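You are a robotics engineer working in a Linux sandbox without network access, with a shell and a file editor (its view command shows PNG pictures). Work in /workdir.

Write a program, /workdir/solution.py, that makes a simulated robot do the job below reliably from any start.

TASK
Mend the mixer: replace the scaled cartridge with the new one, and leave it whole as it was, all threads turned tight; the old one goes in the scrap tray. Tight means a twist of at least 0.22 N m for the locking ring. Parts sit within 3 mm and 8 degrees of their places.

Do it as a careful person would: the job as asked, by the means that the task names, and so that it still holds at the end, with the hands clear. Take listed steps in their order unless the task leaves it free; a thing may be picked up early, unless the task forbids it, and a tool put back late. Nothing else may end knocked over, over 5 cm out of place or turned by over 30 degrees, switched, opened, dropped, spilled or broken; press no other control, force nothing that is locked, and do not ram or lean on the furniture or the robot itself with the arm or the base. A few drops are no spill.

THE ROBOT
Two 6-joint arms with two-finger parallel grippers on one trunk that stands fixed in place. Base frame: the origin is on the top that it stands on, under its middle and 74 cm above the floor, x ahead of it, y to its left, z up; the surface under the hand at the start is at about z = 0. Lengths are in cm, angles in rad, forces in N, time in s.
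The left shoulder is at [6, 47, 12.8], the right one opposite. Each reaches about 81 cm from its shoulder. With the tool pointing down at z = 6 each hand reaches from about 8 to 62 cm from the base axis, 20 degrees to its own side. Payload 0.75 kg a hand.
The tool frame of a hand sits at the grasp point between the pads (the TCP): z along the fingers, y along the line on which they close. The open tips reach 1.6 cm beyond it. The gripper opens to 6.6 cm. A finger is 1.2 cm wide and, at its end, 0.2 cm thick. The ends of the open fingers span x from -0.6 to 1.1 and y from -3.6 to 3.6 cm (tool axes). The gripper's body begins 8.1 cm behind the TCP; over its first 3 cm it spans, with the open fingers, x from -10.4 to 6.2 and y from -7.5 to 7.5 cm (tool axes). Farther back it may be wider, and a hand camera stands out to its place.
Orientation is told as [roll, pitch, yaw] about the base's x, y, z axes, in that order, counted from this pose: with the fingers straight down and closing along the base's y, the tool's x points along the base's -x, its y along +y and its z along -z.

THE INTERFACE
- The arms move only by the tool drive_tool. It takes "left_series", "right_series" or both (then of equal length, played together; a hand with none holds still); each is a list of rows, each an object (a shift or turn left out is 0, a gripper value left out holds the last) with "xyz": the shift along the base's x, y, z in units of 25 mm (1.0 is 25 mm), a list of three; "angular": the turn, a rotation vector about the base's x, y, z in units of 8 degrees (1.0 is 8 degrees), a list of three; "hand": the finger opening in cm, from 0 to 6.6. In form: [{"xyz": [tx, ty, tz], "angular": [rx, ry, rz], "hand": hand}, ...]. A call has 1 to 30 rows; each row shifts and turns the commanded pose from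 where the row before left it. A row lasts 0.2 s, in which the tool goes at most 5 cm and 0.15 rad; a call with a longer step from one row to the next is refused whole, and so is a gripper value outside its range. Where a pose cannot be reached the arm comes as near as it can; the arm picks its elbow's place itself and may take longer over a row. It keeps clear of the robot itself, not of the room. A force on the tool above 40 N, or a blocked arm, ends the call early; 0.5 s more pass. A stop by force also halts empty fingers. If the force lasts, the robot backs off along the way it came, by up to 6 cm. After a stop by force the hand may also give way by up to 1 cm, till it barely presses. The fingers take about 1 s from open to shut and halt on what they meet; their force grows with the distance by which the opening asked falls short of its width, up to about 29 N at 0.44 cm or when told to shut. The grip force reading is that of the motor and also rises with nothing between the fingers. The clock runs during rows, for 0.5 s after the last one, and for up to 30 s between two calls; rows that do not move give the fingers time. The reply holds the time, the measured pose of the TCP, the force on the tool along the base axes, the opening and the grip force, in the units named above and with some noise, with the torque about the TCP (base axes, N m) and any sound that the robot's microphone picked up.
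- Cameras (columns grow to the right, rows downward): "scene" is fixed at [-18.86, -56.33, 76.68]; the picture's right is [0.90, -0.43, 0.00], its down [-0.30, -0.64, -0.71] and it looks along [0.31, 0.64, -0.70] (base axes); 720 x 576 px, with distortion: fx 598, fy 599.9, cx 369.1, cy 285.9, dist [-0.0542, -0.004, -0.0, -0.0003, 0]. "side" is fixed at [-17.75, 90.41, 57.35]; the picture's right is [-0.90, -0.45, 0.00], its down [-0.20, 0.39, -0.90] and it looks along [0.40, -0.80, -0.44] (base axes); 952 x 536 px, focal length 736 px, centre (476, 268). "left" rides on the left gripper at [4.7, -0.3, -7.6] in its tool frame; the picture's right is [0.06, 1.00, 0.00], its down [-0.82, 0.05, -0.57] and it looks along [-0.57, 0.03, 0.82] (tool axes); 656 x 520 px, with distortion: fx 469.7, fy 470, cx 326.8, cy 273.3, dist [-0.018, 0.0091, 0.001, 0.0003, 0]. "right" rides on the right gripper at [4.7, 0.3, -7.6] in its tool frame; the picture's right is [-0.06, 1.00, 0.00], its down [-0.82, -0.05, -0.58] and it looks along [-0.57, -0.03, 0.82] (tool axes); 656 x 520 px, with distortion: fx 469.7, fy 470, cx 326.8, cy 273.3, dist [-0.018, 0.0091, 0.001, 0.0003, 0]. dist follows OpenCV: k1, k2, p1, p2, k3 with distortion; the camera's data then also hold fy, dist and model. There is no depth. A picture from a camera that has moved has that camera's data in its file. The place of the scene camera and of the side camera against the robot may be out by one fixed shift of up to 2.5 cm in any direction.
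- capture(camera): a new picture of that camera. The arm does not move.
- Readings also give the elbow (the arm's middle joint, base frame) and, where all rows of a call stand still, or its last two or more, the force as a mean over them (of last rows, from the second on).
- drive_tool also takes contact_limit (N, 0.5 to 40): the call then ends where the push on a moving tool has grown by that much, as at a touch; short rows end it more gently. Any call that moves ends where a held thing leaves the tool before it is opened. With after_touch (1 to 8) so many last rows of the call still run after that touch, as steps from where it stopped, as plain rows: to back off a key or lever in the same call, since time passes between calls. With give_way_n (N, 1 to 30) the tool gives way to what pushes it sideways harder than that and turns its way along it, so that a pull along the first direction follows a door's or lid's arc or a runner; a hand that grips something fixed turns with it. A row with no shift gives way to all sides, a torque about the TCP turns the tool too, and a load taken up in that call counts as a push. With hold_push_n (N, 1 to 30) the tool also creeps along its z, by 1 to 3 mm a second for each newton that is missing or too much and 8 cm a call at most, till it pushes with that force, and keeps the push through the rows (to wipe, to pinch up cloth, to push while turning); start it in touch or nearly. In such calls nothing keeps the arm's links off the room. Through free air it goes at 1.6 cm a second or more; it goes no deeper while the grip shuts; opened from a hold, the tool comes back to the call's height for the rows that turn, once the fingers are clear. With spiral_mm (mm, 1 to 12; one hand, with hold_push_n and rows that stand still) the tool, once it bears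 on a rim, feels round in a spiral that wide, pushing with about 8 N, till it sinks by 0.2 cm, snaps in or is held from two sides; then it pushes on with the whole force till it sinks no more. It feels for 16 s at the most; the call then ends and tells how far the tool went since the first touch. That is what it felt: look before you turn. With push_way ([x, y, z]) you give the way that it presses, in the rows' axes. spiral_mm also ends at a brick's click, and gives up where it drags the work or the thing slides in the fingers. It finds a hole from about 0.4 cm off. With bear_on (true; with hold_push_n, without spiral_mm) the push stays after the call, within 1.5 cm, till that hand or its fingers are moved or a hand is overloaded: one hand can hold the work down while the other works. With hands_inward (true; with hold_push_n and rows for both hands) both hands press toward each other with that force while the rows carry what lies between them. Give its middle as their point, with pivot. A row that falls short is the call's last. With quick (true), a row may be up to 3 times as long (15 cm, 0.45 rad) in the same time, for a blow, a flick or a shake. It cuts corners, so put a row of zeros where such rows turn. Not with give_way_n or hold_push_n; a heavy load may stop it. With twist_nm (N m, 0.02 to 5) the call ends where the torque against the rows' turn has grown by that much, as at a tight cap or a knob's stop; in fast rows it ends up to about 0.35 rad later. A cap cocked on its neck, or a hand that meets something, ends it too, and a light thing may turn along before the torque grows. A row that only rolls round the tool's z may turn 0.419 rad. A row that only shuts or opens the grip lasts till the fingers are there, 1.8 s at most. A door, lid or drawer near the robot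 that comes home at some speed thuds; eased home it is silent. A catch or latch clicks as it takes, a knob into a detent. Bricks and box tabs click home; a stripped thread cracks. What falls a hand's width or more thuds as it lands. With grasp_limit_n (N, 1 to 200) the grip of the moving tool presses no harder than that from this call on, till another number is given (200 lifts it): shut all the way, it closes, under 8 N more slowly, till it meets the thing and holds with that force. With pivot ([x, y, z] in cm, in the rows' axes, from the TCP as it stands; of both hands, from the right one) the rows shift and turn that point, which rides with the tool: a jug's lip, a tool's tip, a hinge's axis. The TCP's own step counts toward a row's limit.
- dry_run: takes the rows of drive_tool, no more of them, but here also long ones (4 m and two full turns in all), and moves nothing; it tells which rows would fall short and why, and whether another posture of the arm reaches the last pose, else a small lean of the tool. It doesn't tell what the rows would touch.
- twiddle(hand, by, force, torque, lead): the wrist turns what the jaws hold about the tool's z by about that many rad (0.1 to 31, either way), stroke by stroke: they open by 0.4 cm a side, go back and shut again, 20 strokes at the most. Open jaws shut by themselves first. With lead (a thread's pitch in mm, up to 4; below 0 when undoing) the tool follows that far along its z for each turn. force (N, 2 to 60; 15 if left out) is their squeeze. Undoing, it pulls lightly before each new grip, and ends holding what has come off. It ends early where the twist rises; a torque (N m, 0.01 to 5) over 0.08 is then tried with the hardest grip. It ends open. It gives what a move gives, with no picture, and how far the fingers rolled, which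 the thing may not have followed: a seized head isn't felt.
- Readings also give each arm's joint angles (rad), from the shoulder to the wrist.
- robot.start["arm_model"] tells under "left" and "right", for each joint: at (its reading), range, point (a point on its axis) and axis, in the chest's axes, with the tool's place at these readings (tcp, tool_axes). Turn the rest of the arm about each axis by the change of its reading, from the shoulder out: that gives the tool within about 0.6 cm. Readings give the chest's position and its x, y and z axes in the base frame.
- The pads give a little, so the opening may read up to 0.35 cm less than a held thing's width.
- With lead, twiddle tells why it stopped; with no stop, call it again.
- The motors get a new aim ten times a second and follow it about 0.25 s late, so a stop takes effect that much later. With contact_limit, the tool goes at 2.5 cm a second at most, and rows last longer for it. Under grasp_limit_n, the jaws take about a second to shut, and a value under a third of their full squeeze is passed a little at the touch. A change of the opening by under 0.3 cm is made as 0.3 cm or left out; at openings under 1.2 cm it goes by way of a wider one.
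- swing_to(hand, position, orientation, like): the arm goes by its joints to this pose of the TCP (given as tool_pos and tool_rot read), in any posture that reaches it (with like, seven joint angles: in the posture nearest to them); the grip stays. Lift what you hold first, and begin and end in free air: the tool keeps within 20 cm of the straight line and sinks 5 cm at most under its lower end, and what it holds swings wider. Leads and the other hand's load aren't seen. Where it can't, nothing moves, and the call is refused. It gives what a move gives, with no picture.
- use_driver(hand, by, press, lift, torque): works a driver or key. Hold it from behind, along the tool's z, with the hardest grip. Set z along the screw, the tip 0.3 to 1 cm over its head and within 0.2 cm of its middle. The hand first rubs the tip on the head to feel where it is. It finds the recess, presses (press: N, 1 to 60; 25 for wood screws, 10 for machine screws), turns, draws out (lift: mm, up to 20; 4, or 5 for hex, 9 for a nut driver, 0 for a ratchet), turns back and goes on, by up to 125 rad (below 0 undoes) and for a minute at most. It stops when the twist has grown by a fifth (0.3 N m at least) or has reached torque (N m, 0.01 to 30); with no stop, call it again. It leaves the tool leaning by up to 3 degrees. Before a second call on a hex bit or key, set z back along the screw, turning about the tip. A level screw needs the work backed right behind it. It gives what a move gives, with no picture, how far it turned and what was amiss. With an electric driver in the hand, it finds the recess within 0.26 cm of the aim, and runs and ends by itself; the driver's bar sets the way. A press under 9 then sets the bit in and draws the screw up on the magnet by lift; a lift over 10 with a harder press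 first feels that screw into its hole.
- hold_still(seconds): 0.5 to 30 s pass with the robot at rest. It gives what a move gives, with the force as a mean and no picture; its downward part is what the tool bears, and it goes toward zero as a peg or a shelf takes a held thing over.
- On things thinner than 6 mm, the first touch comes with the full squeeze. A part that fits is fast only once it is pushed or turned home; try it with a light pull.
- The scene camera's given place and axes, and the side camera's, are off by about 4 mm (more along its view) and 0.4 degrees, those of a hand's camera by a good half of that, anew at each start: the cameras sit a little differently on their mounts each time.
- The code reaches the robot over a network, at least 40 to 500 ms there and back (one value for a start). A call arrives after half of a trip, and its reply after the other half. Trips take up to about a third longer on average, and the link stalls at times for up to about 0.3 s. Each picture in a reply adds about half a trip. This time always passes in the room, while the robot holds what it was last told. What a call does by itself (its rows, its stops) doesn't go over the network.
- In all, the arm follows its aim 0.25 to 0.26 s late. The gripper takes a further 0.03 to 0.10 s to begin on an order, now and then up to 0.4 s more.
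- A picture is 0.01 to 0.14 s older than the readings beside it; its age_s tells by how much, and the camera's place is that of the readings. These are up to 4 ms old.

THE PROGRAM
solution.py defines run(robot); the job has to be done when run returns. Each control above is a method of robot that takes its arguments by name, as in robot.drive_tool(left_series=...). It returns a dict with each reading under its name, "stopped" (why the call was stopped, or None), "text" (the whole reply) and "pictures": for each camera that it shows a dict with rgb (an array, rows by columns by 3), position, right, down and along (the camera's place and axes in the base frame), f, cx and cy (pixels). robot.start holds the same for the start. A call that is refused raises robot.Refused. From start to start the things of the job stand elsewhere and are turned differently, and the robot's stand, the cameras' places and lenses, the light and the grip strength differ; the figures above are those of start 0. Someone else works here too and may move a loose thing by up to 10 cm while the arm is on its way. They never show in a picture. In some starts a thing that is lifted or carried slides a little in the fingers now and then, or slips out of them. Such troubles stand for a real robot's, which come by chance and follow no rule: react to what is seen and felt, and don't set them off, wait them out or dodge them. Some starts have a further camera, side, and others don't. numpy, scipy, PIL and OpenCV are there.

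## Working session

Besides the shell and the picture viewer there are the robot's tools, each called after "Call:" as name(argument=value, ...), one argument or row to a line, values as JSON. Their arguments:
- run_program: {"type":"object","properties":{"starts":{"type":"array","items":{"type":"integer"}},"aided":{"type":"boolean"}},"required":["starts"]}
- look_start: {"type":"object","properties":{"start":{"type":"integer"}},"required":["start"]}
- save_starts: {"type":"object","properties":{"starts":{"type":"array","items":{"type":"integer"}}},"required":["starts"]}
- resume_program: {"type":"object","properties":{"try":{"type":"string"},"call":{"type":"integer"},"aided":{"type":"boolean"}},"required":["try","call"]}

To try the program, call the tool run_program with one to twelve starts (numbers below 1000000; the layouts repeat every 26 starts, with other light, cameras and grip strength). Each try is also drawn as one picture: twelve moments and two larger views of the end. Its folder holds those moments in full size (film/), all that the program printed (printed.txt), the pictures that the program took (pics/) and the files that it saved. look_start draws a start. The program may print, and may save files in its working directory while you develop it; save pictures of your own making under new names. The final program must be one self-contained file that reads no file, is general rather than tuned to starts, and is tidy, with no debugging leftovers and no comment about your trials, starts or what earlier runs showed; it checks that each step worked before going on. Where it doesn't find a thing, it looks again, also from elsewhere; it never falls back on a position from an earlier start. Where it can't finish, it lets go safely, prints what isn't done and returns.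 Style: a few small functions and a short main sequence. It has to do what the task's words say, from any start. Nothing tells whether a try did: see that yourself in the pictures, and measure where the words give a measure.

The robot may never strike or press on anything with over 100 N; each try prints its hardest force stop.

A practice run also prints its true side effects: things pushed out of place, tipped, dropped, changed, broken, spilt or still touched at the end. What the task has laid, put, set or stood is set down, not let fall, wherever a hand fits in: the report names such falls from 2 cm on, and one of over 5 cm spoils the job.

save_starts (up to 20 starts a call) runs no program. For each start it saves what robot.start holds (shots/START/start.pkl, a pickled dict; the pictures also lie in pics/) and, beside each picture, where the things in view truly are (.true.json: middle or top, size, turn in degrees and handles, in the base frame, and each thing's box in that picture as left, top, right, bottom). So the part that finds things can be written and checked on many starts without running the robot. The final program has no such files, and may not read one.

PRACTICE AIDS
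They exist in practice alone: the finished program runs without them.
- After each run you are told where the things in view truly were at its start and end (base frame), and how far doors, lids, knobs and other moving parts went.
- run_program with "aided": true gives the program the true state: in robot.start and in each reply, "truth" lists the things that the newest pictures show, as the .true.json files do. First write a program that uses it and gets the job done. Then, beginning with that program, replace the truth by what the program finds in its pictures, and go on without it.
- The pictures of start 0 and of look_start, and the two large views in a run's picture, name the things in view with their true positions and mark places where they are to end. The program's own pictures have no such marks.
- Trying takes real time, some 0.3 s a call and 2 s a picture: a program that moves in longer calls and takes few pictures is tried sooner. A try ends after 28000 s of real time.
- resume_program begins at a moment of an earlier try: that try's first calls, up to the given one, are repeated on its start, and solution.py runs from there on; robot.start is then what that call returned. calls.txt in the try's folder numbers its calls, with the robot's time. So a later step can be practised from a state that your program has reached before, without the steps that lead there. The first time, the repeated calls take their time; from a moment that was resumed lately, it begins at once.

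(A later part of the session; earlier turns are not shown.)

```bash
cd /workdir && cat src/d_*.py src/e_*.py
```

```text
# ---------------------------------------------------------------- seeing

SEEN = 0.66  # the least share of a part's outline that shows in a true find
CELLS = grid(60, 0.5)


def camera_pose(picture):
    return frame(picture["position"], [picture[axis] for axis in ("right", "down", "along")])


def cell_of(points):
    """The row and the column of CELLS at these points."""
    x, y, _ = np.moveaxis(np.clip(np.rint(2 * (points - CELLS[0, 0])), 0, len(CELLS) - 1).astype(int), -1, 0)
    return y, x


def sample(image, pixels):
    """The image's values at these pixels, zero outside of it."""
    count = pixels.size // 2
    table = np.resize(pixels.astype(np.float32), (count // 256 + 1, 256, 2))
    values = cv2.remap(image, table, None, cv2.INTER_LINEAR).reshape((-1,) + image.shape[2:])
    return values[:count].reshape(pixels.shape[:-1] + image.shape[2:])


class View:
    """A picture from a hand's camera, placed by the calibration of its arm."""

    def __init__(self, arm, picture, q, opening):
        self.arm, self.q, self.opening, self.rgb = arm, q, opening, picture["rgb"]
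        self.focal = np.array([picture["f"], picture.get("fy", picture["f"])])
        self.centre = np.array([picture["cx"], picture["cy"]])
        self.distortion = np.array(picture.get("dist", np.zeros(5)), float)
        self.place()

    def place(self):
        self.tool = self.arm.tool_at(self.q)
        self.camera = self.tool @ self.arm.mount @ pose(self.arm.error[6:9], self.arm.error[9:12])
        self.eye = self.camera[:3, 3]

    def project(self, points):
        local = (points - self.eye) @ self.camera[:3, :3]
        x, y = np.clip(np.moveaxis(local[..., :2] / np.maximum(local[..., 2:], 1e-6), -1, 0), -1.1, 1.1)
        k1, k2, p1, p2, k3 = self.distortion
        r = x * x + y * y
        scale = 1 + r * (k1 + r * (k2 + r * k3)) + 2 * (p1 * y + p2 * x)
        return np.stack([x * scale + p2 * r, y * scale + p1 * r], -1) * self.focal + self.centre

    def at_height(self, pixels, z):
        flat = cv2.undistortPoints(((pixels - self.centre) / self.focal)[:, None], np.eye(3), self.distortion)
        rays = np.c_[flat[:, 0], np.ones(len(flat))] @ self.camera[:3, :3].T
        return self.eye + rays * (z - self.eye[2]) / rays[:, 2:]

    def colours(self, blur=1.0):
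        return cv2.GaussianBlur(self.rgb.astype(np.float32), (0, 0), blur)

    def tint(self, colour):
        """How strongly each pixel leans to this colour."""
        image = self.colours()
        return image @ np.float32(colour) / (image.sum(2) + 30)

    def shows(self, points):
        """Whether these points are in the picture, and behind neither the fingers nor the mixer."""
        pixels = self.project(points)
        column, row = np.moveaxis(pixels - self.centre, -1, 0)
        between_fingers = (row < -125) | (abs(column) < 21 * self.opening - 10 + 0.35 * np.maximum(0, row + 60))
        shown = between_fingers & ((pixels > 2) & (pixels < np.array(self.rgb.shape[1::-1]) - 3)).all(-1)
        low = shown & (points[..., 2] < 9)
        shown[low] = ~hidden_by_mixer(self, points[low])
        return shown & ((norm(points[..., :2], axis=-1) > 1.6) | (points[..., 2] > OLD.mouth))

    def edges(self, blur):
        """For each pixel a vector as long as its edge is strong, at twice the angle of that edge."""
        image = cv2.GaussianBlur(np.sqrt(self.rgb.astype(np.float32)), (0, 0), blur)
        gx, gy = (cv2.Sobel(image, -1, *order) * blur for order in ((1, 0), (0, 1)))
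        power = (gx * gx + gy * gy).sum(2, keepdims=True)
        return np.dstack([(gy * gy - gx * gx).sum(2), -2 * (gx * gy).sum(2)]) / (power + 1) ** 0.75


def score_of(find):
    return find[1]


def match(view, edges, shape, T, moves, gap=0.2):
    """For each of these small moves from T: how strong the edges along the outline are, and what share of it they support."""
    points, ways = shape.outline(apply(inv(T), view.eye), gap)
    pixels = view.project(apply(T, points))
    spacing = gap * view.focal[0] / norm(T[:3, 3] - view.eye)
    weights = 1 / np.exp(-(cdist(pixels, pixels) / (0.6 * spacing)) ** 2).sum(1)  # bits that coincide count once
    shown = weights * view.shows(apply(T, points))
    weights = shown / max(shown.sum(), 0.6 * weights.sum())
    run = view.project(apply(T, points + 0.02 * ways)) - pixels
    angle = 2 * np.arctan2(run[:, 1], run[:, 0])
    turns = Rotation.from_rotvec(moves[:, 3:]).as_matrix().transpose(0, 2, 1)
    moved = apply(T, (points - shape.middle) @ turns + shape.middle + moves[:, None, :3])
    strength = (sample(edges, view.project(moved)) * np.c_[np.cos(angle), np.sin(angle)]).sum(2)
    return strength @ weights, np.clip(strength / 1.3, 0, 1) @ weights


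def refine(view, shape, T, shift=0.2, rise=0.2, tilt=0.02, turn=0.06):
    """The pose near T, by about so much, in which the shape fits the picture best, and the share of it that shows."""
    spread = np.array([shift, shift, rise, tilt, tilt, turn if len(shape.boxes) else 0])
    if abs(T[2, 2]) < 0.5:
        spread = np.array([rise, shift, shift, turn, tilt, 5 * spread[5]])
    random, mean, scatter = np.random.default_rng(0), np.zeros(6), np.eye(6)
    for blur, rounds in ((3, 3), (2, 3), (1.2, 6)):
        edges = view.edges(blur)
        for _ in range(rounds):
            tries = random.multivariate_normal(mean, scatter, 400)
            scores, shares = match(view, edges, shape, shape.moved(T, mean * spread), (tries - mean) * spread)
            best = tries[np.argsort(scores - 0.01 * (tries ** 2).sum(1))[-40:]]
            mean, scatter = best.mean(0), 1.3 * np.cov(best.T)
    return shape.moved(T, mean * spread), shares[scores.argmax()]


def resting_poses(part):
    """The ways in which a part may stand or lie on the table; a round one keeps its yaw."""
    shape, yaws = part.shape, np.radians(np.arange(0, 360, 12))
    flips = (0,) if shape in (COLLAR, CARTRIDGE) else (0, np.pi)
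    ways = list(product({LEVER: yaws, CARTRIDGE: yaws[:8:2]}.get(shape, [0]), flips))
    ways += [(yaw, QUARTER) for yaw in yaws if shape is not LEVER]
    return [shape.resting(upright(ORIGIN, yaw + yaw_of(part.pose)) @ pose(turn=(0, tilt, 0))) for yaw, tilt in ways]


def on_table(view, part, near, reach):
    """The likeliest poses of a part on the table or the block, within reach of a place."""
    shape, edges = part.shape, view.edges(3)
    places = (near * [1, 1, 0] + grid(reach, 0.25)).reshape(-1, 3)
    places[(abs(places) < BLOCK).all(1), 2] = BLOCK[2]
    signs = norm(edges, axis=2) > 0.8 if part.colour is None else view.tint(part.colour) > 1
    middles = places + shape.middle
    apart = sample(distance_transform_edt(~signs).astype(np.float32), view.project(middles))
    likely = view.shows(middles) & (apart < 500 / norm(middles - view.eye, axis=1))
    likely &= cdist(middles, [other.middle for other in PARTS if other is not part]).min(1) > 2
    places, found = places[likely], []
    patches = np.round(places[:, :2] / 5) @ [1, 1000]
    for patch, rest in product(np.unique(patches), resting_poses(part)):
        group = places[patches == patch]
        T = pose(group.mean(0)) @ rest
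        scores = np.multiply(*match(view, edges, shape, T, np.c_[(group - group.mean(0)) @ T[:3, :3], 0 * group], 0.4))
        found.append((pose(group[scores.argmax()]) @ rest, scores.max()))
    return [T for T, _ in sorted(found, key=score_of)[-6:]]


def colour_fits(view, part, T):
    """Whether the part's own colour shows in this pose, and not that of the brass socket or the tray."""
    body = [circle(0.85 * part.shape.radius_at(z), z, 12) for z in part.shape.height * np.array([0.3, 0.45, 0.6])]
    pixels = view.project(apply(T, body))
    own = part.colour is None or (sample(view.tint(part.colour), pixels) > 1).mean() > 0.15
    return own and (part is RING or (sample(view.tint(BRASS), pixels) > 1.5).mean() < 0.25)


def locate(view, part, near, reach):
    """The pose of a part that rests within reach of a place, and the share of its outline that shows."""
    fits = [refine(view, part.shape, T, rise=0.1, tilt=0.005, turn=0.12) for T in on_table(view, part, near, reach)]
    if norm(near[:2]) < 3:
        fits.append(refine(view, part.shape, pose(UP * part.seat), 0.12, 0.3))
        if score_of(fits[-1]) < SEEN:
            heights = np.arange(part.seat + 0.5, max(part.mouth, 17 * (part.shape is not CARTRIDGE)) + 0.6)
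            perched = [refine(view, part.shape, pose(UP * z), 0.3, 0.5, 0.15, 0.3) for z in heights]
            fits += [(T, 0.9 * share) for T, share in perched]
    fits = [(T, share) for T, share in fits if colour_fits(view, part, T) and not 6 < T[2, 3] < part.seat - 0.4]
    axis = part.pose[:2, 2]  # of a lying part, whose ends may look alike
    return max(fits, key=lambda fit: fit[1] + 0.04 * fit[0][:2, 2] @ axis, default=(part.pose, 0))


def lug_pose(view, T):
    """The cartridge's pose, known but for quarter turns, if its lug shows in outline."""
    for quarter in range(4):
        guess = turned(T, quarter * QUARTER)
        eye, tip = apply(inv(guess), view.eye), np.array([(-1.46, y, z) for y in np.linspace(-0.3, 0.3, 7) for z in (1.7, 2)])
        root = tip + [0.16, 0, 0]
        clear = ~BARREL.hides(root, eye) & ~BARREL.hides(root, 2 * root - eye)
        if (clear & (sample(view.tint(BLUE), view.project(apply(guess, tip))) > 1.2)).sum() > 2:
            return guess
    return None


def hidden_by_mixer(view, points):
    x, y, z = (points[..., None, :] + (view.eye - points)[..., None, :] * np.linspace(0, 1, 60)[:, None]).T
    arms = (x < 0) & (x > -11.5) & (abs(y) < 1.9) & (abs(z - 12.7) > 2.7) & (z > 5)
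    return ((z < 18) & (arms | (np.hypot(x, y) < 2.9))).any(0).T


def tray_depth(view):
    """How far each cell lies inside the scrap tray, as far as that shows."""
    yellow = sample(view.tint(YELLOW), view.project(CELLS + UP * 1.6)) > 1
    regions, count = label(binary_opening(yellow & (norm(CELLS, axis=2) > 9), np.ones((2, 2))))
    depths = [np.zeros(regions.shape)]
    for region in (np.uint8(regions == number) for number in range(1, count + 1)):
        if region.sum() > 100:
            depths.append(distance_transform_edt(cv2.fillConvexPoly(region, cv2.convexHull(cv2.findNonZero(region)), 1), 0.5))
    return max(depths, key=np.max)


def find_dots(view, z):
    """The pixels of the handle's red and blue dot, if these show at about this height."""
    red, green, blue = np.moveaxis(view.colours(), 2, 0)
    total = red + green + blue + 30
    blobs = []
    for mask in ((red - np.maximum(green, blue)) / total > 0.17, (blue - red) / total > 0.1):
        _, _, stats, centres = cv2.connectedComponentsWithStats(mask.astype(np.uint8))
        blobs.append(list(zip(centres[1:], stats[1:, 4])))
    for hot, hot_area in blobs[0]:
        for cold, cold_area in blobs[1]:
            pair = np.array([hot, cold])
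            sized = all(0.05 < area / norm(hot - cold) ** 2 < 0.6 for area in (hot_area, cold_area))
            if sized and 0.55 < norm(np.subtract(*view.at_height(pair, z))) < 1.05:
                return pair
    return None


def handle_pose(view, dots, z):
    hot, cold = view.at_height(dots, z)
    return upright((hot + cold) / 2, np.arctan2(cold[0] - hot[0], hot[1] - cold[1])) @ pose(-DOTS.mean(0))


def block_edges(view, reach):
    """Points on the wooden block's outline, the pixels where that edge shows, and its normals there."""
    (a, b, height), along = BLOCK, np.linspace(-0.85, 0.85, 24)[:, None]
    sides = np.array([[a, 0, 0], [-a, 0, 0], [0, b, 0], [0, -b, 0]])
    points = np.vstack([side + along * sides[2 * (side[0] != 0)] + UP * height * (side @ (view.eye - side) < 0)
                        for side in sides])
    outward = np.repeat(0.1 * np.sign(sides), len(along), 0)
    pixels = view.project(points)
    normals = (view.project(points + np.cross(UP, outward)) - pixels)[:, ::-1] * [1, -1]
    normals *= np.sign(np.sum(normals * (view.project(points + outward) - pixels), 1, keepdims=True))
    normals /= norm(normals, axis=1, keepdims=True) + 1e-9
    colours = view.colours(0.8)
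    hue = 400 * colours @ np.float32([0.7, 0.3, -1]) / (colours.sum(2) + 30)  # blind to shade, but coarse
    wood, offsets = hue if reach > 3 else colours @ np.float32([1, 0.3, -1.1]), np.arange(-reach, reach + 0.1, 0.25)
    lines = pixels[:, None] + normals[:, None] * offsets[:, None]
    drop = sample(wood, lines - normals[:, None]) - sample(wood, lines + normals[:, None])
    best = drop.argmax(1)
    pixels = pixels + normals * offsets[best, None]
    lit = sample(colours.mean(2), pixels[:, None] + normals[:, None] * np.arange(-6, 7, 3)[:, None]).min(1) > 35
    good = (drop.max(1) > 8) & (abs(offsets[best]) < reach) & lit & ~hidden_by_mixer(view, points)
    return points[good], pixels[good], normals[good]


def calibrate(arm, views):
    """Fits the errors of the arm and its camera, and the place of the base, to views of the whole mixer."""
    spread = np.r_[[0.035] * 6, [0.2] * 3, [0.005] * 3, 3, 3, 0.1]
    first, points = arm.error.copy(), DOTS + UP * HANDLE.seat
    dots = [find_dots(view, points[0, 2]) for view in views]

    def misfit(error, edges):
        arm.error = error
        errors = [(error - first) / spread]
        for view, pair, edge in zip(views, dots, edges):
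            view.place()
            if pair is not None:
                errors.append(1.5 * (view.project(points) - pair).ravel())
            if edge:
                errors.append(0.5 * np.sum((view.project(edge[0]) - edge[1]) * edge[2], 1))
        return np.concatenate(errors)

    for reach in (0, 30, 15, 6, 3):
        edges = [reach and block_edges(view, reach) for view in views]
        fit = least_squares(misfit, arm.error, args=(edges,), loss="soft_l1", f_scale=1.5, x_scale=spread, max_nfev=15)
        errors = misfit(fit.x, edges)
    if len(errors) < 120 or np.median(abs(errors)) > 0.7:
        raise Failure(f"the {arm.side} camera does not see the mixer well enough to work by")
# ---------------------------------------------------------------- the bench

def gripper(opening):
    """Points on the fingers, the rail, the cameras and the wrist, in the tool's frame."""
    joints = [(0.6, opening / 2 + 0.3, 1.6), (1.7, opening / 2 + 1.4, -1.7), (2.8, opening / 2 + 2.7, -5), (2, 7.5, -8.1),
              (6.2, 2, -7.5), (4, 4, -WRIST), (-4, 4, -WRIST), (-10.4, 2, -11), (-2, 2, -9)]
    half = np.vstack([np.linspace(a, b, 3, endpoint=False) for a, b in zip(joints, joints[1:])])
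    half = np.vstack([half, half[:10] * [-1, 1, 1]])
    return np.vstack([half, half * [1, -1, 1]])


def table_colours(view):
    """The logarithm of the colour that each cell shows, or nan where the view does not get there."""
    return np.where(view.shows(CELLS)[..., None], np.log(sample(view.colours(1.5), view.project(CELLS)) + 5), np.nan)


def map_table(views, base):
    """Which cells are bare, and how high the fixed things stand, from views all round the mixer."""
    colours = np.ma.masked_invalid([table_colours(view) for view in views])
    light = colours.mean(-1, keepdims=True)
    features = np.ma.concatenate([(colours - light) / 0.04, light / 0.55], -1)
    x, y, _ = np.moveaxis(CELLS, -1, 0)
    ahead, aside, _ = np.moveaxis(apply(inv(base), CELLS), -1, 0)
    usual = np.ma.median(np.ma.median(features, 0)[(np.hypot(x, y) < 28) & (ahead > 0)], 0)
    plain = (abs(features - usual).max(-1) < 1).mean(0)
    bare = binary_opening((plain >= 0.5).filled(False), np.ones((5, 5)))
    yellow = ((colours[..., 0] - colours[..., 2]).mean(0) > 0.7).filled(False)
    block, pole = (abs(x) < BLOCK[0]) & (abs(y) < BLOCK[1]), np.hypot(ahead, aside)
    strange = (plain < 0.5).filled(False) & (distance_transform_edt(~block & ~yellow) > 4) & (pole > 8) & (ahead > 1)
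    mast = (abs(aside) < 2.5) & (ahead < 1.5), 15 - 3.5 * ahead  # the robot's own, which leans back
    things = [mast, (binary_opening(strange, np.ones((8, 8))), 27),
              (np.hypot(x, y) < 2.3, OLD.mouth), ((x < 0) & (x > -11.5) & (abs(y) < 1.5), 10), (pole < 4.7, 9),
              (block, BLOCK[2]), (~bare, 1)]
    return bare, np.select(*zip(*things), -1)


def park(arm):
    side = np.sign(arm.points[0, 1])
    arm.travel(arm.base @ tool_pose((16, 29 * side, 30), -side * 1.6))


class Bench:
    """The two arms, of which one works while the other is parked, and what stands on the table."""

    def __init__(self, robot):
        self.left, self.right = Arm(robot, "left"), Arm(robot, "right")
        self.arm = self.left
        self.bare = self.height = self.tray = None

    def call(self, arm):
        if arm is not self.arm:
            park(self.arm)
            self.arm = arm
        return arm

    def arm_for(self, at, first):
        """The arm that works best at a place; the one named first, if it can."""
        if norm(at[:2]) < 8:
            return self.left
        return first if first.covers(at) else max(self.left, self.right, key=lambda arm: arm.ceiling(at))

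    def owner(self, part):
        """The arm that brings a part to its place."""
        return self.arm_for(self.tray_middle, self.left) if part is OLD else self.left

    @property
    def tray_middle(self):
        return CELLS[self.tray > self.tray.max() - 0.4].mean(0)

    def room(self, poses, points, mover=None):
        """The clearance of these points, in each of these poses, from everything but the part that is being moved."""
        height = np.maximum(self.height, np.where(self.tray > 0, 2.8, -1))
        for part in PARTS:
            if part is not mover:
                top = apply(part.pose, part.shape.outline(apply(inv(part.pose), part.middle + 40 * UP))[0])
                np.maximum.at(height, cell_of(top), top[:, 2])
        field = distance_transform_edt(np.arange(36) > height[..., None], sampling=(0.5, 0.5, 1))
        x, y, z = np.moveaxis((np.array([apply(T, points) for T in poses]) - CELLS[0, 0]) * [2, 2, 1], -1, 0)
        return -np.log(np.exp(-3 * map_coordinates(field, [y, x, z], order=1, mode="nearest")).sum(-1)) / 3

    def free_spot(self, part, rest, path):
        """Where a part can rest like this, with room for these tool poses: near the mixer, and in its owner's reach."""
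        arm = self.arm
        cells = CELLS[::3, ::3][distance_transform_edt(self.bare, 0.5)[::3, ::3] > 4]
        cells = [cell for cell in cells if arm.covers(cell) and self.owner(part).covers(cell) and norm(cell) < 32]
        spots = np.array([upright(cell, yaw) for cell in cells for yaw in np.radians(np.arange(0, 360, 45))])
        if cells:
            bulk = [apply(T, gripper(OPEN)) for T in path] + [apply(rest, part.shape.outline(40 * UP, 1)[0])]
            outward = spots[:, :3, 3] - arm.shoulder
            merit = np.minimum(self.room(spots, np.vstack(bulk), part), 2.5) - 0.04 * abs(norm(outward, axis=1) - 38)
            merit += 0.1 * spots[:, 0, 0] - 0.03 * norm(spots[:, :3, 3], axis=1) + 0.04 * np.minimum(spots[:, 0, 3] + 4, 0)
            for other in PARTS:
                merit -= 0.2 * np.maximum(0, 8 - norm(spots[:, :3, 3] - other.middle, axis=1)) * (other is not part)
            for spot in spots[np.argsort(-merit)]:
                if all(arm.reaches(spot @ T) for T in path):
                    return spot
        raise Trouble(f"there is no free place for the {part.name}")


def lookout(arm, yaw, z):
    """A pose from which the hand's camera sees the whole mixer, or None."""
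    for back in range(6, 26, 2):
        pitch = np.clip(np.arctan2(back + 4.7, z - 1.4) - 0.62, 0, 0.4)
        T = upright(UP * z, yaw) @ tool_pose((-back, 0, 0), 0, -pitch)
        if arm.stretch(T) < REACH - 1:
            return T if arm.reaches(T) else None
    return None


def views_from(arm, poses):
    views = []
    for T in poses:
        if T is not None:
            arm.move(T)
            views.append(arm.look())
    return views


def find_mixer(arm):
    """Ties the arm to the mixer's frame, roughly, by the dots on the handle."""
    z = HANDLE.seat + DOTS[0, 2]
    for at, yaw in (((16, 22, 32), -90), ((16, 14, 30), -90), ((8, 16, 32), -45), ((22, 18, 32), -130), ((16, 30, 32), -90)):
        view, = views_from(arm, [tool_pose(at, np.radians(yaw))])
        dots = find_dots(view, z)
        if dots is not None:
            base = inv(handle_pose(view, dots, z))
            arm.error[12:] = base[0, 3], base[1, 3], yaw_of(base)
            return view
    raise Failure("the mixer is nowhere to be seen")


def survey(bench):
    """Calibrates both arms on the mixer, maps the table, and finds the new cartridge and the tray."""
    left, right = bench.left, bench.right
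    right.swing((20, -30, 34), 0)
    left.swing((20, 30, 34), 0)
    views = [find_mixer(left)]
    rounds = ((-225, 28), (-180, 22), (-135, 28), (-90, 21), (-45, 27), (0, 22), (45, 25), (90, 22))
    views += views_from(left, [lookout(left, np.radians(yaw), z) for yaw, z in rounds])
    calibrate(left, views + views_from(left, [tool_pose(21 * UP, np.radians(yaw)) for yaw in (70, -20, -110, -200)]))
    views += views_from(left, [tool_pose((-3, 8, 30), np.radians(yaw)) for yaw in (-200, -150, -40, 20, 80)])
    bench.bare, bench.height = map_table(views, left.base)
    bench.call(right).error[12:] = left.error[12:]
    rounds = ((-35, 26), (-15, 19), (0, 28), (25, 19), (50, 26), (10, 22))
    others = views_from(right, [lookout(right, bearing(-right.shoulder) + np.radians(yaw), z) for yaw, z in rounds])
    calibrate(right, others)
    bench.call(left)
    views += others + [right.look()]
    for part in PARTS:
        part.pose = pose(UP * part.seat)
    NEW.pose, _ = max((locate(view, NEW, np.array([0, -8, 0]), 32) for view in views), key=score_of)
    bench.tray = max(map(tray_depth, views), key=np.max)
```

```bash
cd /workdir && cat src/f_*.py src/g_*.py
```

```text
# ---------------------------------------------------------------- finding, taking and setting down

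PAD = 0.8  # from the TCP to where the pads bear on a part


def stations(bench, arm, at, turns, offsets):
    """Tool poses with room for the hand: turned so far from the arm's own bearing, so far short of a place, and about so high."""
    poses = [upright(at * [1, 1, 0], bearing(at - arm.shoulder) + turn) @ tool_pose((-back, 0, z))
             for (back, z), turn in product(offsets, turns)]
    for T in poses:
        T[2, 3] = min(max(T[2, 3], 21 * (norm(T[:2, 3]) < 13)), arm.ceiling(T[:3, 3]) - 0.5)
    return [T for T, room in zip(poses, bench.room(poses, gripper(OPEN), arm.load))
            if room > 0.3 and T[2, 3] > 8 and apply(inv(arm.base), T[:3, 3])[0] > -3 and arm.reaches(T)]


def look_from(bench, arm, T):
    bench.call(arm).travel(T, None if arm.load else OPEN)
    return arm.look()


def look_at(bench, arm, at, turns, offsets=((2, 15), (6, 15), (6, 22), (12, 25))):
    """A view from the first of these stations that shows a place best; None if the hand gets to none."""
    poses, around = stations(bench, arm, at, turns, offsets), at + np.vstack([circle(2.3, z, 8) for z in (-1.5, 1.5)])
    return look_from(bench, arm, max(poses, key=lambda T: arm.preview(T).shows(around).sum())) if poses else None


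def look_closely(bench, part, at):
    """The pose of a part about a place, the share of it that shows, and the view; from a second side if the first fails."""
    finds = [(part.pose, 0, None)]
    for turns in ((0, 0.8, -0.8), (1.6, -1.6, 2.4, -2.4)):
        view = look_at(bench, bench.arm_for(at, bench.owner(part)), at, turns)
        finds += [(*locate(view, part, at, 3), view)] if view else []
        if score_of(finds[-1]) > SEEN:
            break
    return max(finds, key=score_of)


def look_round(bench, part, centre):
    """Places where views from all round a centre seem to show a part."""
    arm = bench.arm_for(centre, bench.arm)
    views = [look_from(bench, arm, T) for T in stations(bench, arm, centre, (-2.4, -0.8, 0.8, 2.4), [(0, 25)])]
    places = [UP * OLD.mouth] if part.fallen and norm(centre[:2]) < 9 else []
    for T, share in [locate(view, part, centre * [1, 1, 0], 25) for view in views]:
        place = apply(T, part.shape.middle)
        places += [place] if share > 0.5 and all(norm(place - other) > 1.5 for other in places) else []
    return places


def search(bench, part):
    """Finds a part at its last place or, if it has gone, ever farther round that; returns the close view that shows it."""
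    def merit(find):
        return score_of(find) - 0.15 * sum(norm(apply(find[0], part.shape.middle) - miss) < 2.5 for miss in part.misses)

    last = part.middle
    best = look_closely(bench, part, last)
    for centre in [last, *last + circle(20, 0, 6)]:
        if merit(best) < (0.9 if part.fallen else SEEN):
            finds = [look_closely(bench, part, place) for place in look_round(bench, part, centre)]
            best, part.fallen = max([best, *finds], key=merit), False
    if score_of(best) < SEEN:
        raise Failure(f"the {part.name} is nowhere to be seen")
    (part.pose, _, view), part.fallen = best, False
    bench.call(view.arm)
    return view


def find_tray(bench):
    """Looks for the tray at its last place, then round that, till its whole width shows."""
    for offset, turn in product([ORIGIN, *circle(15, 0, 6)], (0, 1.6, -1.6, 2.7)):
        at = bench.tray_middle + offset
        view = look_at(bench, bench.arm_for(at, bench.left), at, [turn], [(6, 25), (2, 25)])
        if view and tray_depth(view).max() > 2.5:
            bench.tray = tray_depth(view)
            if bench.tray.max() > 4.8:
                return
    raise Failure("the scrap tray is nowhere to be seen")


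def find_lug(bench):
    """Looks down on the new cartridge from one side after another, till its lug shows."""
    turns = wrapped(yaw_of(NEW.pose) + np.arange(4) * QUARTER - bearing(NEW.middle - bench.arm.shoulder))
    for turn in sorted(turns, key=abs):
        view = look_at(bench, bench.arm, NEW.middle, turn + np.array([0, 0.3, -0.3]), [(1, 14.5), (4, 14.5), (4, 22)])
        found, share = locate(view, NEW, NEW.middle, 2) if view else (None, 0)
        lug = lug_pose(view, found) if share > SEEN else None
        if lug is not None:
            NEW.pose = lug
            return
    raise Trouble("the new cartridge's lug does not show")


def grasp_pose(part, turn, lean=0.0):
    """The tool's pose round a part, turned against it and leaning, with the tips clear of what it rests on."""
    heading = bearing(part.pose[:3, 2 * part.lying])
    T = tool_pose(apply(part.pose, UP * (part.grip - PAD)), heading + turn, lean) @ pose(-PAD * UP)
    floor = (part.pose - part.shape.resting(part.pose))[2, 3]
    return raised(T, max(0, floor + 1.85 - T[2, 3]))


def rest_of(held):
    """By how many quarter turns a held part is off upright when it is set down, and the tool's lean for that."""
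    angle = np.arctan2(-held[0, 2], -held[2, 2])
    quarters = np.ceil(abs(angle) / QUARTER - 0.6)
    return quarters, np.sign(angle) * quarters * QUARTER - angle


def best_grasp(bench, part):
    """The turn and lean of a grasp that has room, and from which the part can be fitted or be stood up."""
    arm, grasps = bench.arm, []
    turns = np.radians(np.arange(-180, 180, 180 if part is HANDLE or part.lying else 15))
    for turn, lean in product(turns, np.radians([0] if part.mounted else [0, 25, -25, 45, -45])):
        T = grasp_pose(part, turn, lean)
        held = inv(T) @ part.pose
        fits = held[2, 2] < -0.9 and not lean and bench.left.reaches(tool_pose(UP * (part.seat + part.grip), turn))
        quarters, last_lean = rest_of(held)
        cost = 1.3 * (not fits) + (part is not OLD) * quarters + 0.3 * abs(lean) + 0.3 * abs(last_lean) + 0.1 * abs(turn)
        if arm.reaches(T) and not (part is HANDLE and quarters and held[2, 0] > 0.3):
            grasps.append((turn, lean, T, cost))
    if not grasps:
        raise Trouble(f"the {arm.side} hand does not get at the {part.name}")
    _, _, poses, costs = zip(*grasps)
    return grasps[np.argmax(np.minimum(bench.room(poses, gripper(part.width + 2), part), 1.2) - costs)][:2]


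def close_on(arm, part):
    """Grips the part; goes a little higher if the fingers have caught what is under it, lower if nothing."""
    for _ in range(3):
        arm.relieve()
        arm.grip(0)
        if abs(arm.opening - part.width) < 0.35:
            arm.load, arm.held, part.misses = part, inv(arm.tool) @ part.pose, ()
            return
        goal = raised(arm.tool, 0.25 * np.sign(arm.opening - part.width))
        arm.grip(part.width + 2)
        arm.move(raised(goal, 1.5))
        arm.descend(goal, 0.5)
    raise Trouble(f"the fingers missed the {part.name}")


def let_go(arm):
    arm.relieve()
    part, arm.load = arm.load, None
    part.pose = arm.tool @ arm.held
    arm.grip(part.width + 2)
    arm.move(arm.tool @ pose(-4 * UP))


def reach_for(bench, part):
    """Brings the fingers round a part, following it by sight, and grips it."""
    arm = bench.arm
    part.misses += (part.middle,)
    if part is NEW and part.standing and not part.mounted and arm is bench.left:
        find_lug(bench)
    grasp = best_grasp(bench, part)
    arm.travel(grasp_pose(part, *grasp) @ pose(-4 * UP), part.width + 2)
    for back in (1.5, 0):
        found, share = refine(arm.look(), part.shape, part.pose, shift=0.3, rise=0.1, tilt=0.005)
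        if share < SEEN - 0.2:
            raise Trouble(f"the {part.name} is no longer there")
        part.pose = found
        goal = grasp_pose(part, *grasp) @ pose(-back * UP)
        if not arm.descend(goal, 0.7) and (arm.tool - goal)[2, 3] > 0.5:
            arm.move(raised(arm.tool, 4))
            raise Trouble(f"the hand met something on its way to the {part.name}")
    arm.settle(goal)
    close_on(arm, part)


def way_down(arm):
    """Tool poses that bring the load to rest over the origin, as nearly upright as may be."""
    quarters, lean = rest_of(arm.held)
    if arm.load is HANDLE and quarters == 1:  # the lever's tip stays on the table, and the hub rolls over in the fingers
        arc = [(np.sign(lean) * (8 * np.cos(angle) - 2 * angle - 7.2), 8 * np.sin(angle) + 0.3, np.sign(lean) * (angle - 0.25))
               for angle in np.linspace(1.3, 0.25, 6)]
        return [tool_pose((x, 0, z), 0, lean) for x, z, lean in arc]
    return [raised(arm.load.shape.resting(tool_pose(ORIGIN, 0, lean) @ arm.held) @ inv(arm.held), 1)]


def set_down(arm, path):
    """Follows these tool poses, lowers the load till it is borne, and lets go."""
    arm.travel(raised(path[0], 4))
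    arm.descend(path[0], 1.5)
    for T in path[1:]:
        arm.move(T)
    arm.lower(7)
    if not -3.5 < (arm.tool - path[-1])[2, 3] < 1.5:
        raise Trouble(f"the {arm.load.name} did not come to stand")
    let_go(arm)


def set_aside(bench):
    """Stands whatever the hand holds on a free spot."""
    arm, part = bench.arm, bench.arm.load
    if part:
        path = way_down(arm)
        rest = replace(part, pose=path[-1] @ arm.held)
        next_grasp = [grasp_pose(rest, 0, QUARTER / 2)] if rest.lying and part is not HANDLE else []
        set_down(arm, bench.free_spot(part, rest.pose, path + next_grasp) @ path)


def bin_it(bench):
    """Sets the held cartridge down in the middle of the tray, if that is still there."""
    arm, middle = bench.arm, bench.tray_middle
    view = look_at(bench, arm, middle + 1.5 * UP, (0, 0.8, -0.8, 1.6, -1.6), [(1, 17)])
    if not view or tray_depth(view)[cell_of(middle)] < 2:
        raise Trouble("the scrap tray is no longer there")
    spots = [upright(middle + 0.4 * UP, yaw_of(arm.tool) + turn) @ way_down(arm)[0] for turn in (0, QUARTER, -QUARTER)]
    set_down(arm, [max(spots, key=arm.reaches)])
    OLD.fitted = True
# ---------------------------------------------------------------- work on the mixer

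def roll(arm, angle, **options):
    """Rolls the wrist to this angle, following the thread."""
    lead = PITCH * (angle - arm.q[5]) / (2 * np.pi) if arm.load is RING else 0
    aim = arm.aim + arm.joints_for(raised(arm.tool, lead)) - arm.q
    arm.drive(np.r_[aim[:5], angle], **options)


def regrip(arm, angle):
    """Lets go of the ring, rolls the wrist to this angle and grips the ring again."""
    RING.pose, arm.load = pose(UP * (arm.tool @ arm.held)[2, 3]), None
    arm.grip(5.4)
    roll(arm, angle)
    arm.settle(grasp_pose(RING, yaw_of(arm.tool)))
    close_on(arm, RING)


def unscrew(arm):
    for _ in range(9):
        regrip(arm, -ROLL_RANGE)
        roll(arm, ROLL_RANGE)
        z, aim = arm.tool[2, 3], arm.aim
        for _ in range(5):
            arm.push(UP * 0.3)
            if arm.tool[2, 3] > z + 0.5:
                return
            if arm.force[2] < -12:
                break
        arm.drive(aim)
    let_go(arm)
    raise Trouble("the locking ring does not come off its thread")


def tighten(arm, running):
    """Turns on by a degree at a time; tells whether the twist got well over the least asked."""
    peak = arm.twist
    for _ in range(10):
        if peak < running + 0.33:
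            arm.drive(arm.aim - [0, 0, 0, 0, 0, 0.02])
            peak = max(peak, arm.twist)
    arm.drive(np.r_[arm.aim[:5], arm.q[5]])
    return peak > running + 0.27


def screw_down(arm):
    """Turns the ring down, stroke by stroke, till it is tight."""
    running = None  # the twist that reads while the ring turns freely
    for _ in range(9):
        regrip(arm, ROLL_RANGE)
        arm.push(-0.15 * UP)
        for angle in np.linspace(ROLL_RANGE - 0.3, 0.1 - ROLL_RANGE, 4):
            roll(arm, angle, twist_nm=0.25)
            running = running or arm.twist
            if (arm.stopped or arm.twist > running + 0.1) and tighten(arm, running):
                return True
    return False


def lift(arm, height):
    """Draws the held part straight up."""
    start = arm.tool
    for rise in np.arange(0.6, height + 1):
        arm.move(raised(start, rise))
        if arm.force[2] < -25:
            arm.move(start)
            let_go(arm)
            raise Trouble("what the hand holds does not come off")


def clear_of_mixer(part):
    """The height of a part's foot at which it is free of the mixer."""
    return 1 + (part.mouth if part.shape is CARTRIDGE else OLD.seat + 6.6)


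def take(bench, part):
    """Takes a part from the mixer or from the table."""
    arm, part.fitted = bench.arm, False
    reach_for(bench, part)
    if not part.mounted:
        return arm.move(raised(arm.tool, 4))
    if part is RING:
        unscrew(arm)
    return lift(arm, clear_of_mixer(part) - part.pose[2, 3])


def check_hold(arm):
    """Measures where the part now is in the fingers; one that has tipped there has to be taken anew."""
    part = arm.load
    found, share = refine(arm.look(), part.shape, arm.tool @ arm.held, rise=0.3, tilt=0.03)
    if share < SEEN - 0.2 or found[2, 2] < np.cos(0.12):
        raise Trouble(f"the {part.name} is askew in the fingers")
    level = arm.tool @ arm.held
    level = turned(level, wrapped(yaw_of(found) - yaw_of(level)))
    arm.held = inv(arm.tool) @ pose(apply(found, part.shape.middle) - apply(level, part.shape.middle)) @ level


def goes_home(arm, goal):
    """Lowers the held part; a keyed one that hangs is turned a little to and fro, a clipped one is pressed till it snaps."""
    part, straight = arm.load, arm.aim[5]
    arm.lower(9)
    for angle in straight + np.radians([-4, 4, -8, 8]):
        if len(part.shape.boxes) and (arm.tool - goal)[2, 3] > 0.25 and "snap" not in arm.sounds:
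            roll(arm, angle)
            arm.lower(9)
    if (arm.tool - goal)[2, 3] > {NEW: 0.25, RING: 0.9}.get(part, 0.5):
        return False
    if part in (HANDLE, SHROUD):
        if "snap" not in arm.sounds:
            roll(arm, straight)
            arm.lower(28)
        return "snap" in arm.sounds
    return True


def put_on(arm, part):
    """Lines the held part up over its seat and lowers it there; where it catches, lifts it and tries a hair to one side."""
    seat = pose(UP * part.seat)
    arm.travel(raised(seat @ inv(arm.held), clear_of_mixer(part) + 0.3 - part.seat))
    for count in range(6):
        check_hold(arm)
        goal = pose(0.07 * np.sqrt(count) * np.array([np.cos(2.4 * count), np.sin(2.4 * count), 0])) @ seat @ inv(arm.held)
        mouth = raised(goal, part.mouth - part.seat + 0.3)
        if arm.descend(mouth, 0.6):
            arm.settle(mouth)
            if goes_home(arm, goal):
                arm.relieve()
                part.fitted = part is not RING or screw_down(arm)
                return let_go(arm)
        lift(arm, max(1, (mouth - arm.tool)[2, 3] + 1))
    raise Trouble(f"the {part.name} does not go home")


# ---------------------------------------------------------------- the job

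def remove(bench, part):
    search(bench, part)
    if not part.mounted:
        return True
    return take(bench, part)


def scrap(bench, part):
    find_tray(bench)
    search(bench, part)
    if part.fitted and bench.tray[cell_of(part.middle)] > 1 and part.middle[2] < 4.5:
        return True
    take(bench, part)
    return bench.arm is bench.owner(part) and bin_it(bench)


def refit(bench, part):
    search(bench, part)
    if part.fitted and norm(part.pose[:3, 3] - UP * part.seat) < 0.35:
        return True
    take(bench, part)
    return bench.arm is bench.left and bench.arm.held[2, 2] < -0.99 and put_on(bench.arm, part)


def insist(step, bench, part):
    """Repeats a step, each time from what is then seen, till it reports its part in place."""
    for _ in range(12):
        try:
            set_aside(bench)
            if step(bench, part):
                return
        except Trouble as trouble:
            print(f"Once more, as {trouble}.")
    raise Failure(f"the {part.name} does not get to its place")


def withdraw(bench):
    for action in (set_aside, lambda bench: bench.arm.load and let_go(bench.arm), lambda bench: park(bench.arm)):
        try:
            action(bench)
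        except Trouble as trouble:
            print(f"On withdrawing, {trouble}.")


def run(robot):
    steps = [(remove, HANDLE), (remove, SHROUD), (remove, LIMITER), (remove, RING), (scrap, OLD),
             (refit, NEW), (refit, RING), (refit, LIMITER), (refit, SHROUD), (refit, HANDLE)]
    bench = Bench(robot)
    try:
        survey(bench)
        while steps:
            step, part = steps[0]
            insist(step, bench, part)
            del steps[0]
        print("The mixer is mended.")
    except (Failure, Trouble, robot.Refused) as failure:
        print(f"Stopped, as {failure}. Not done:", ", ".join(f"{step.__name__} the {part.name}" for step, part in steps))
    withdraw(bench)
```

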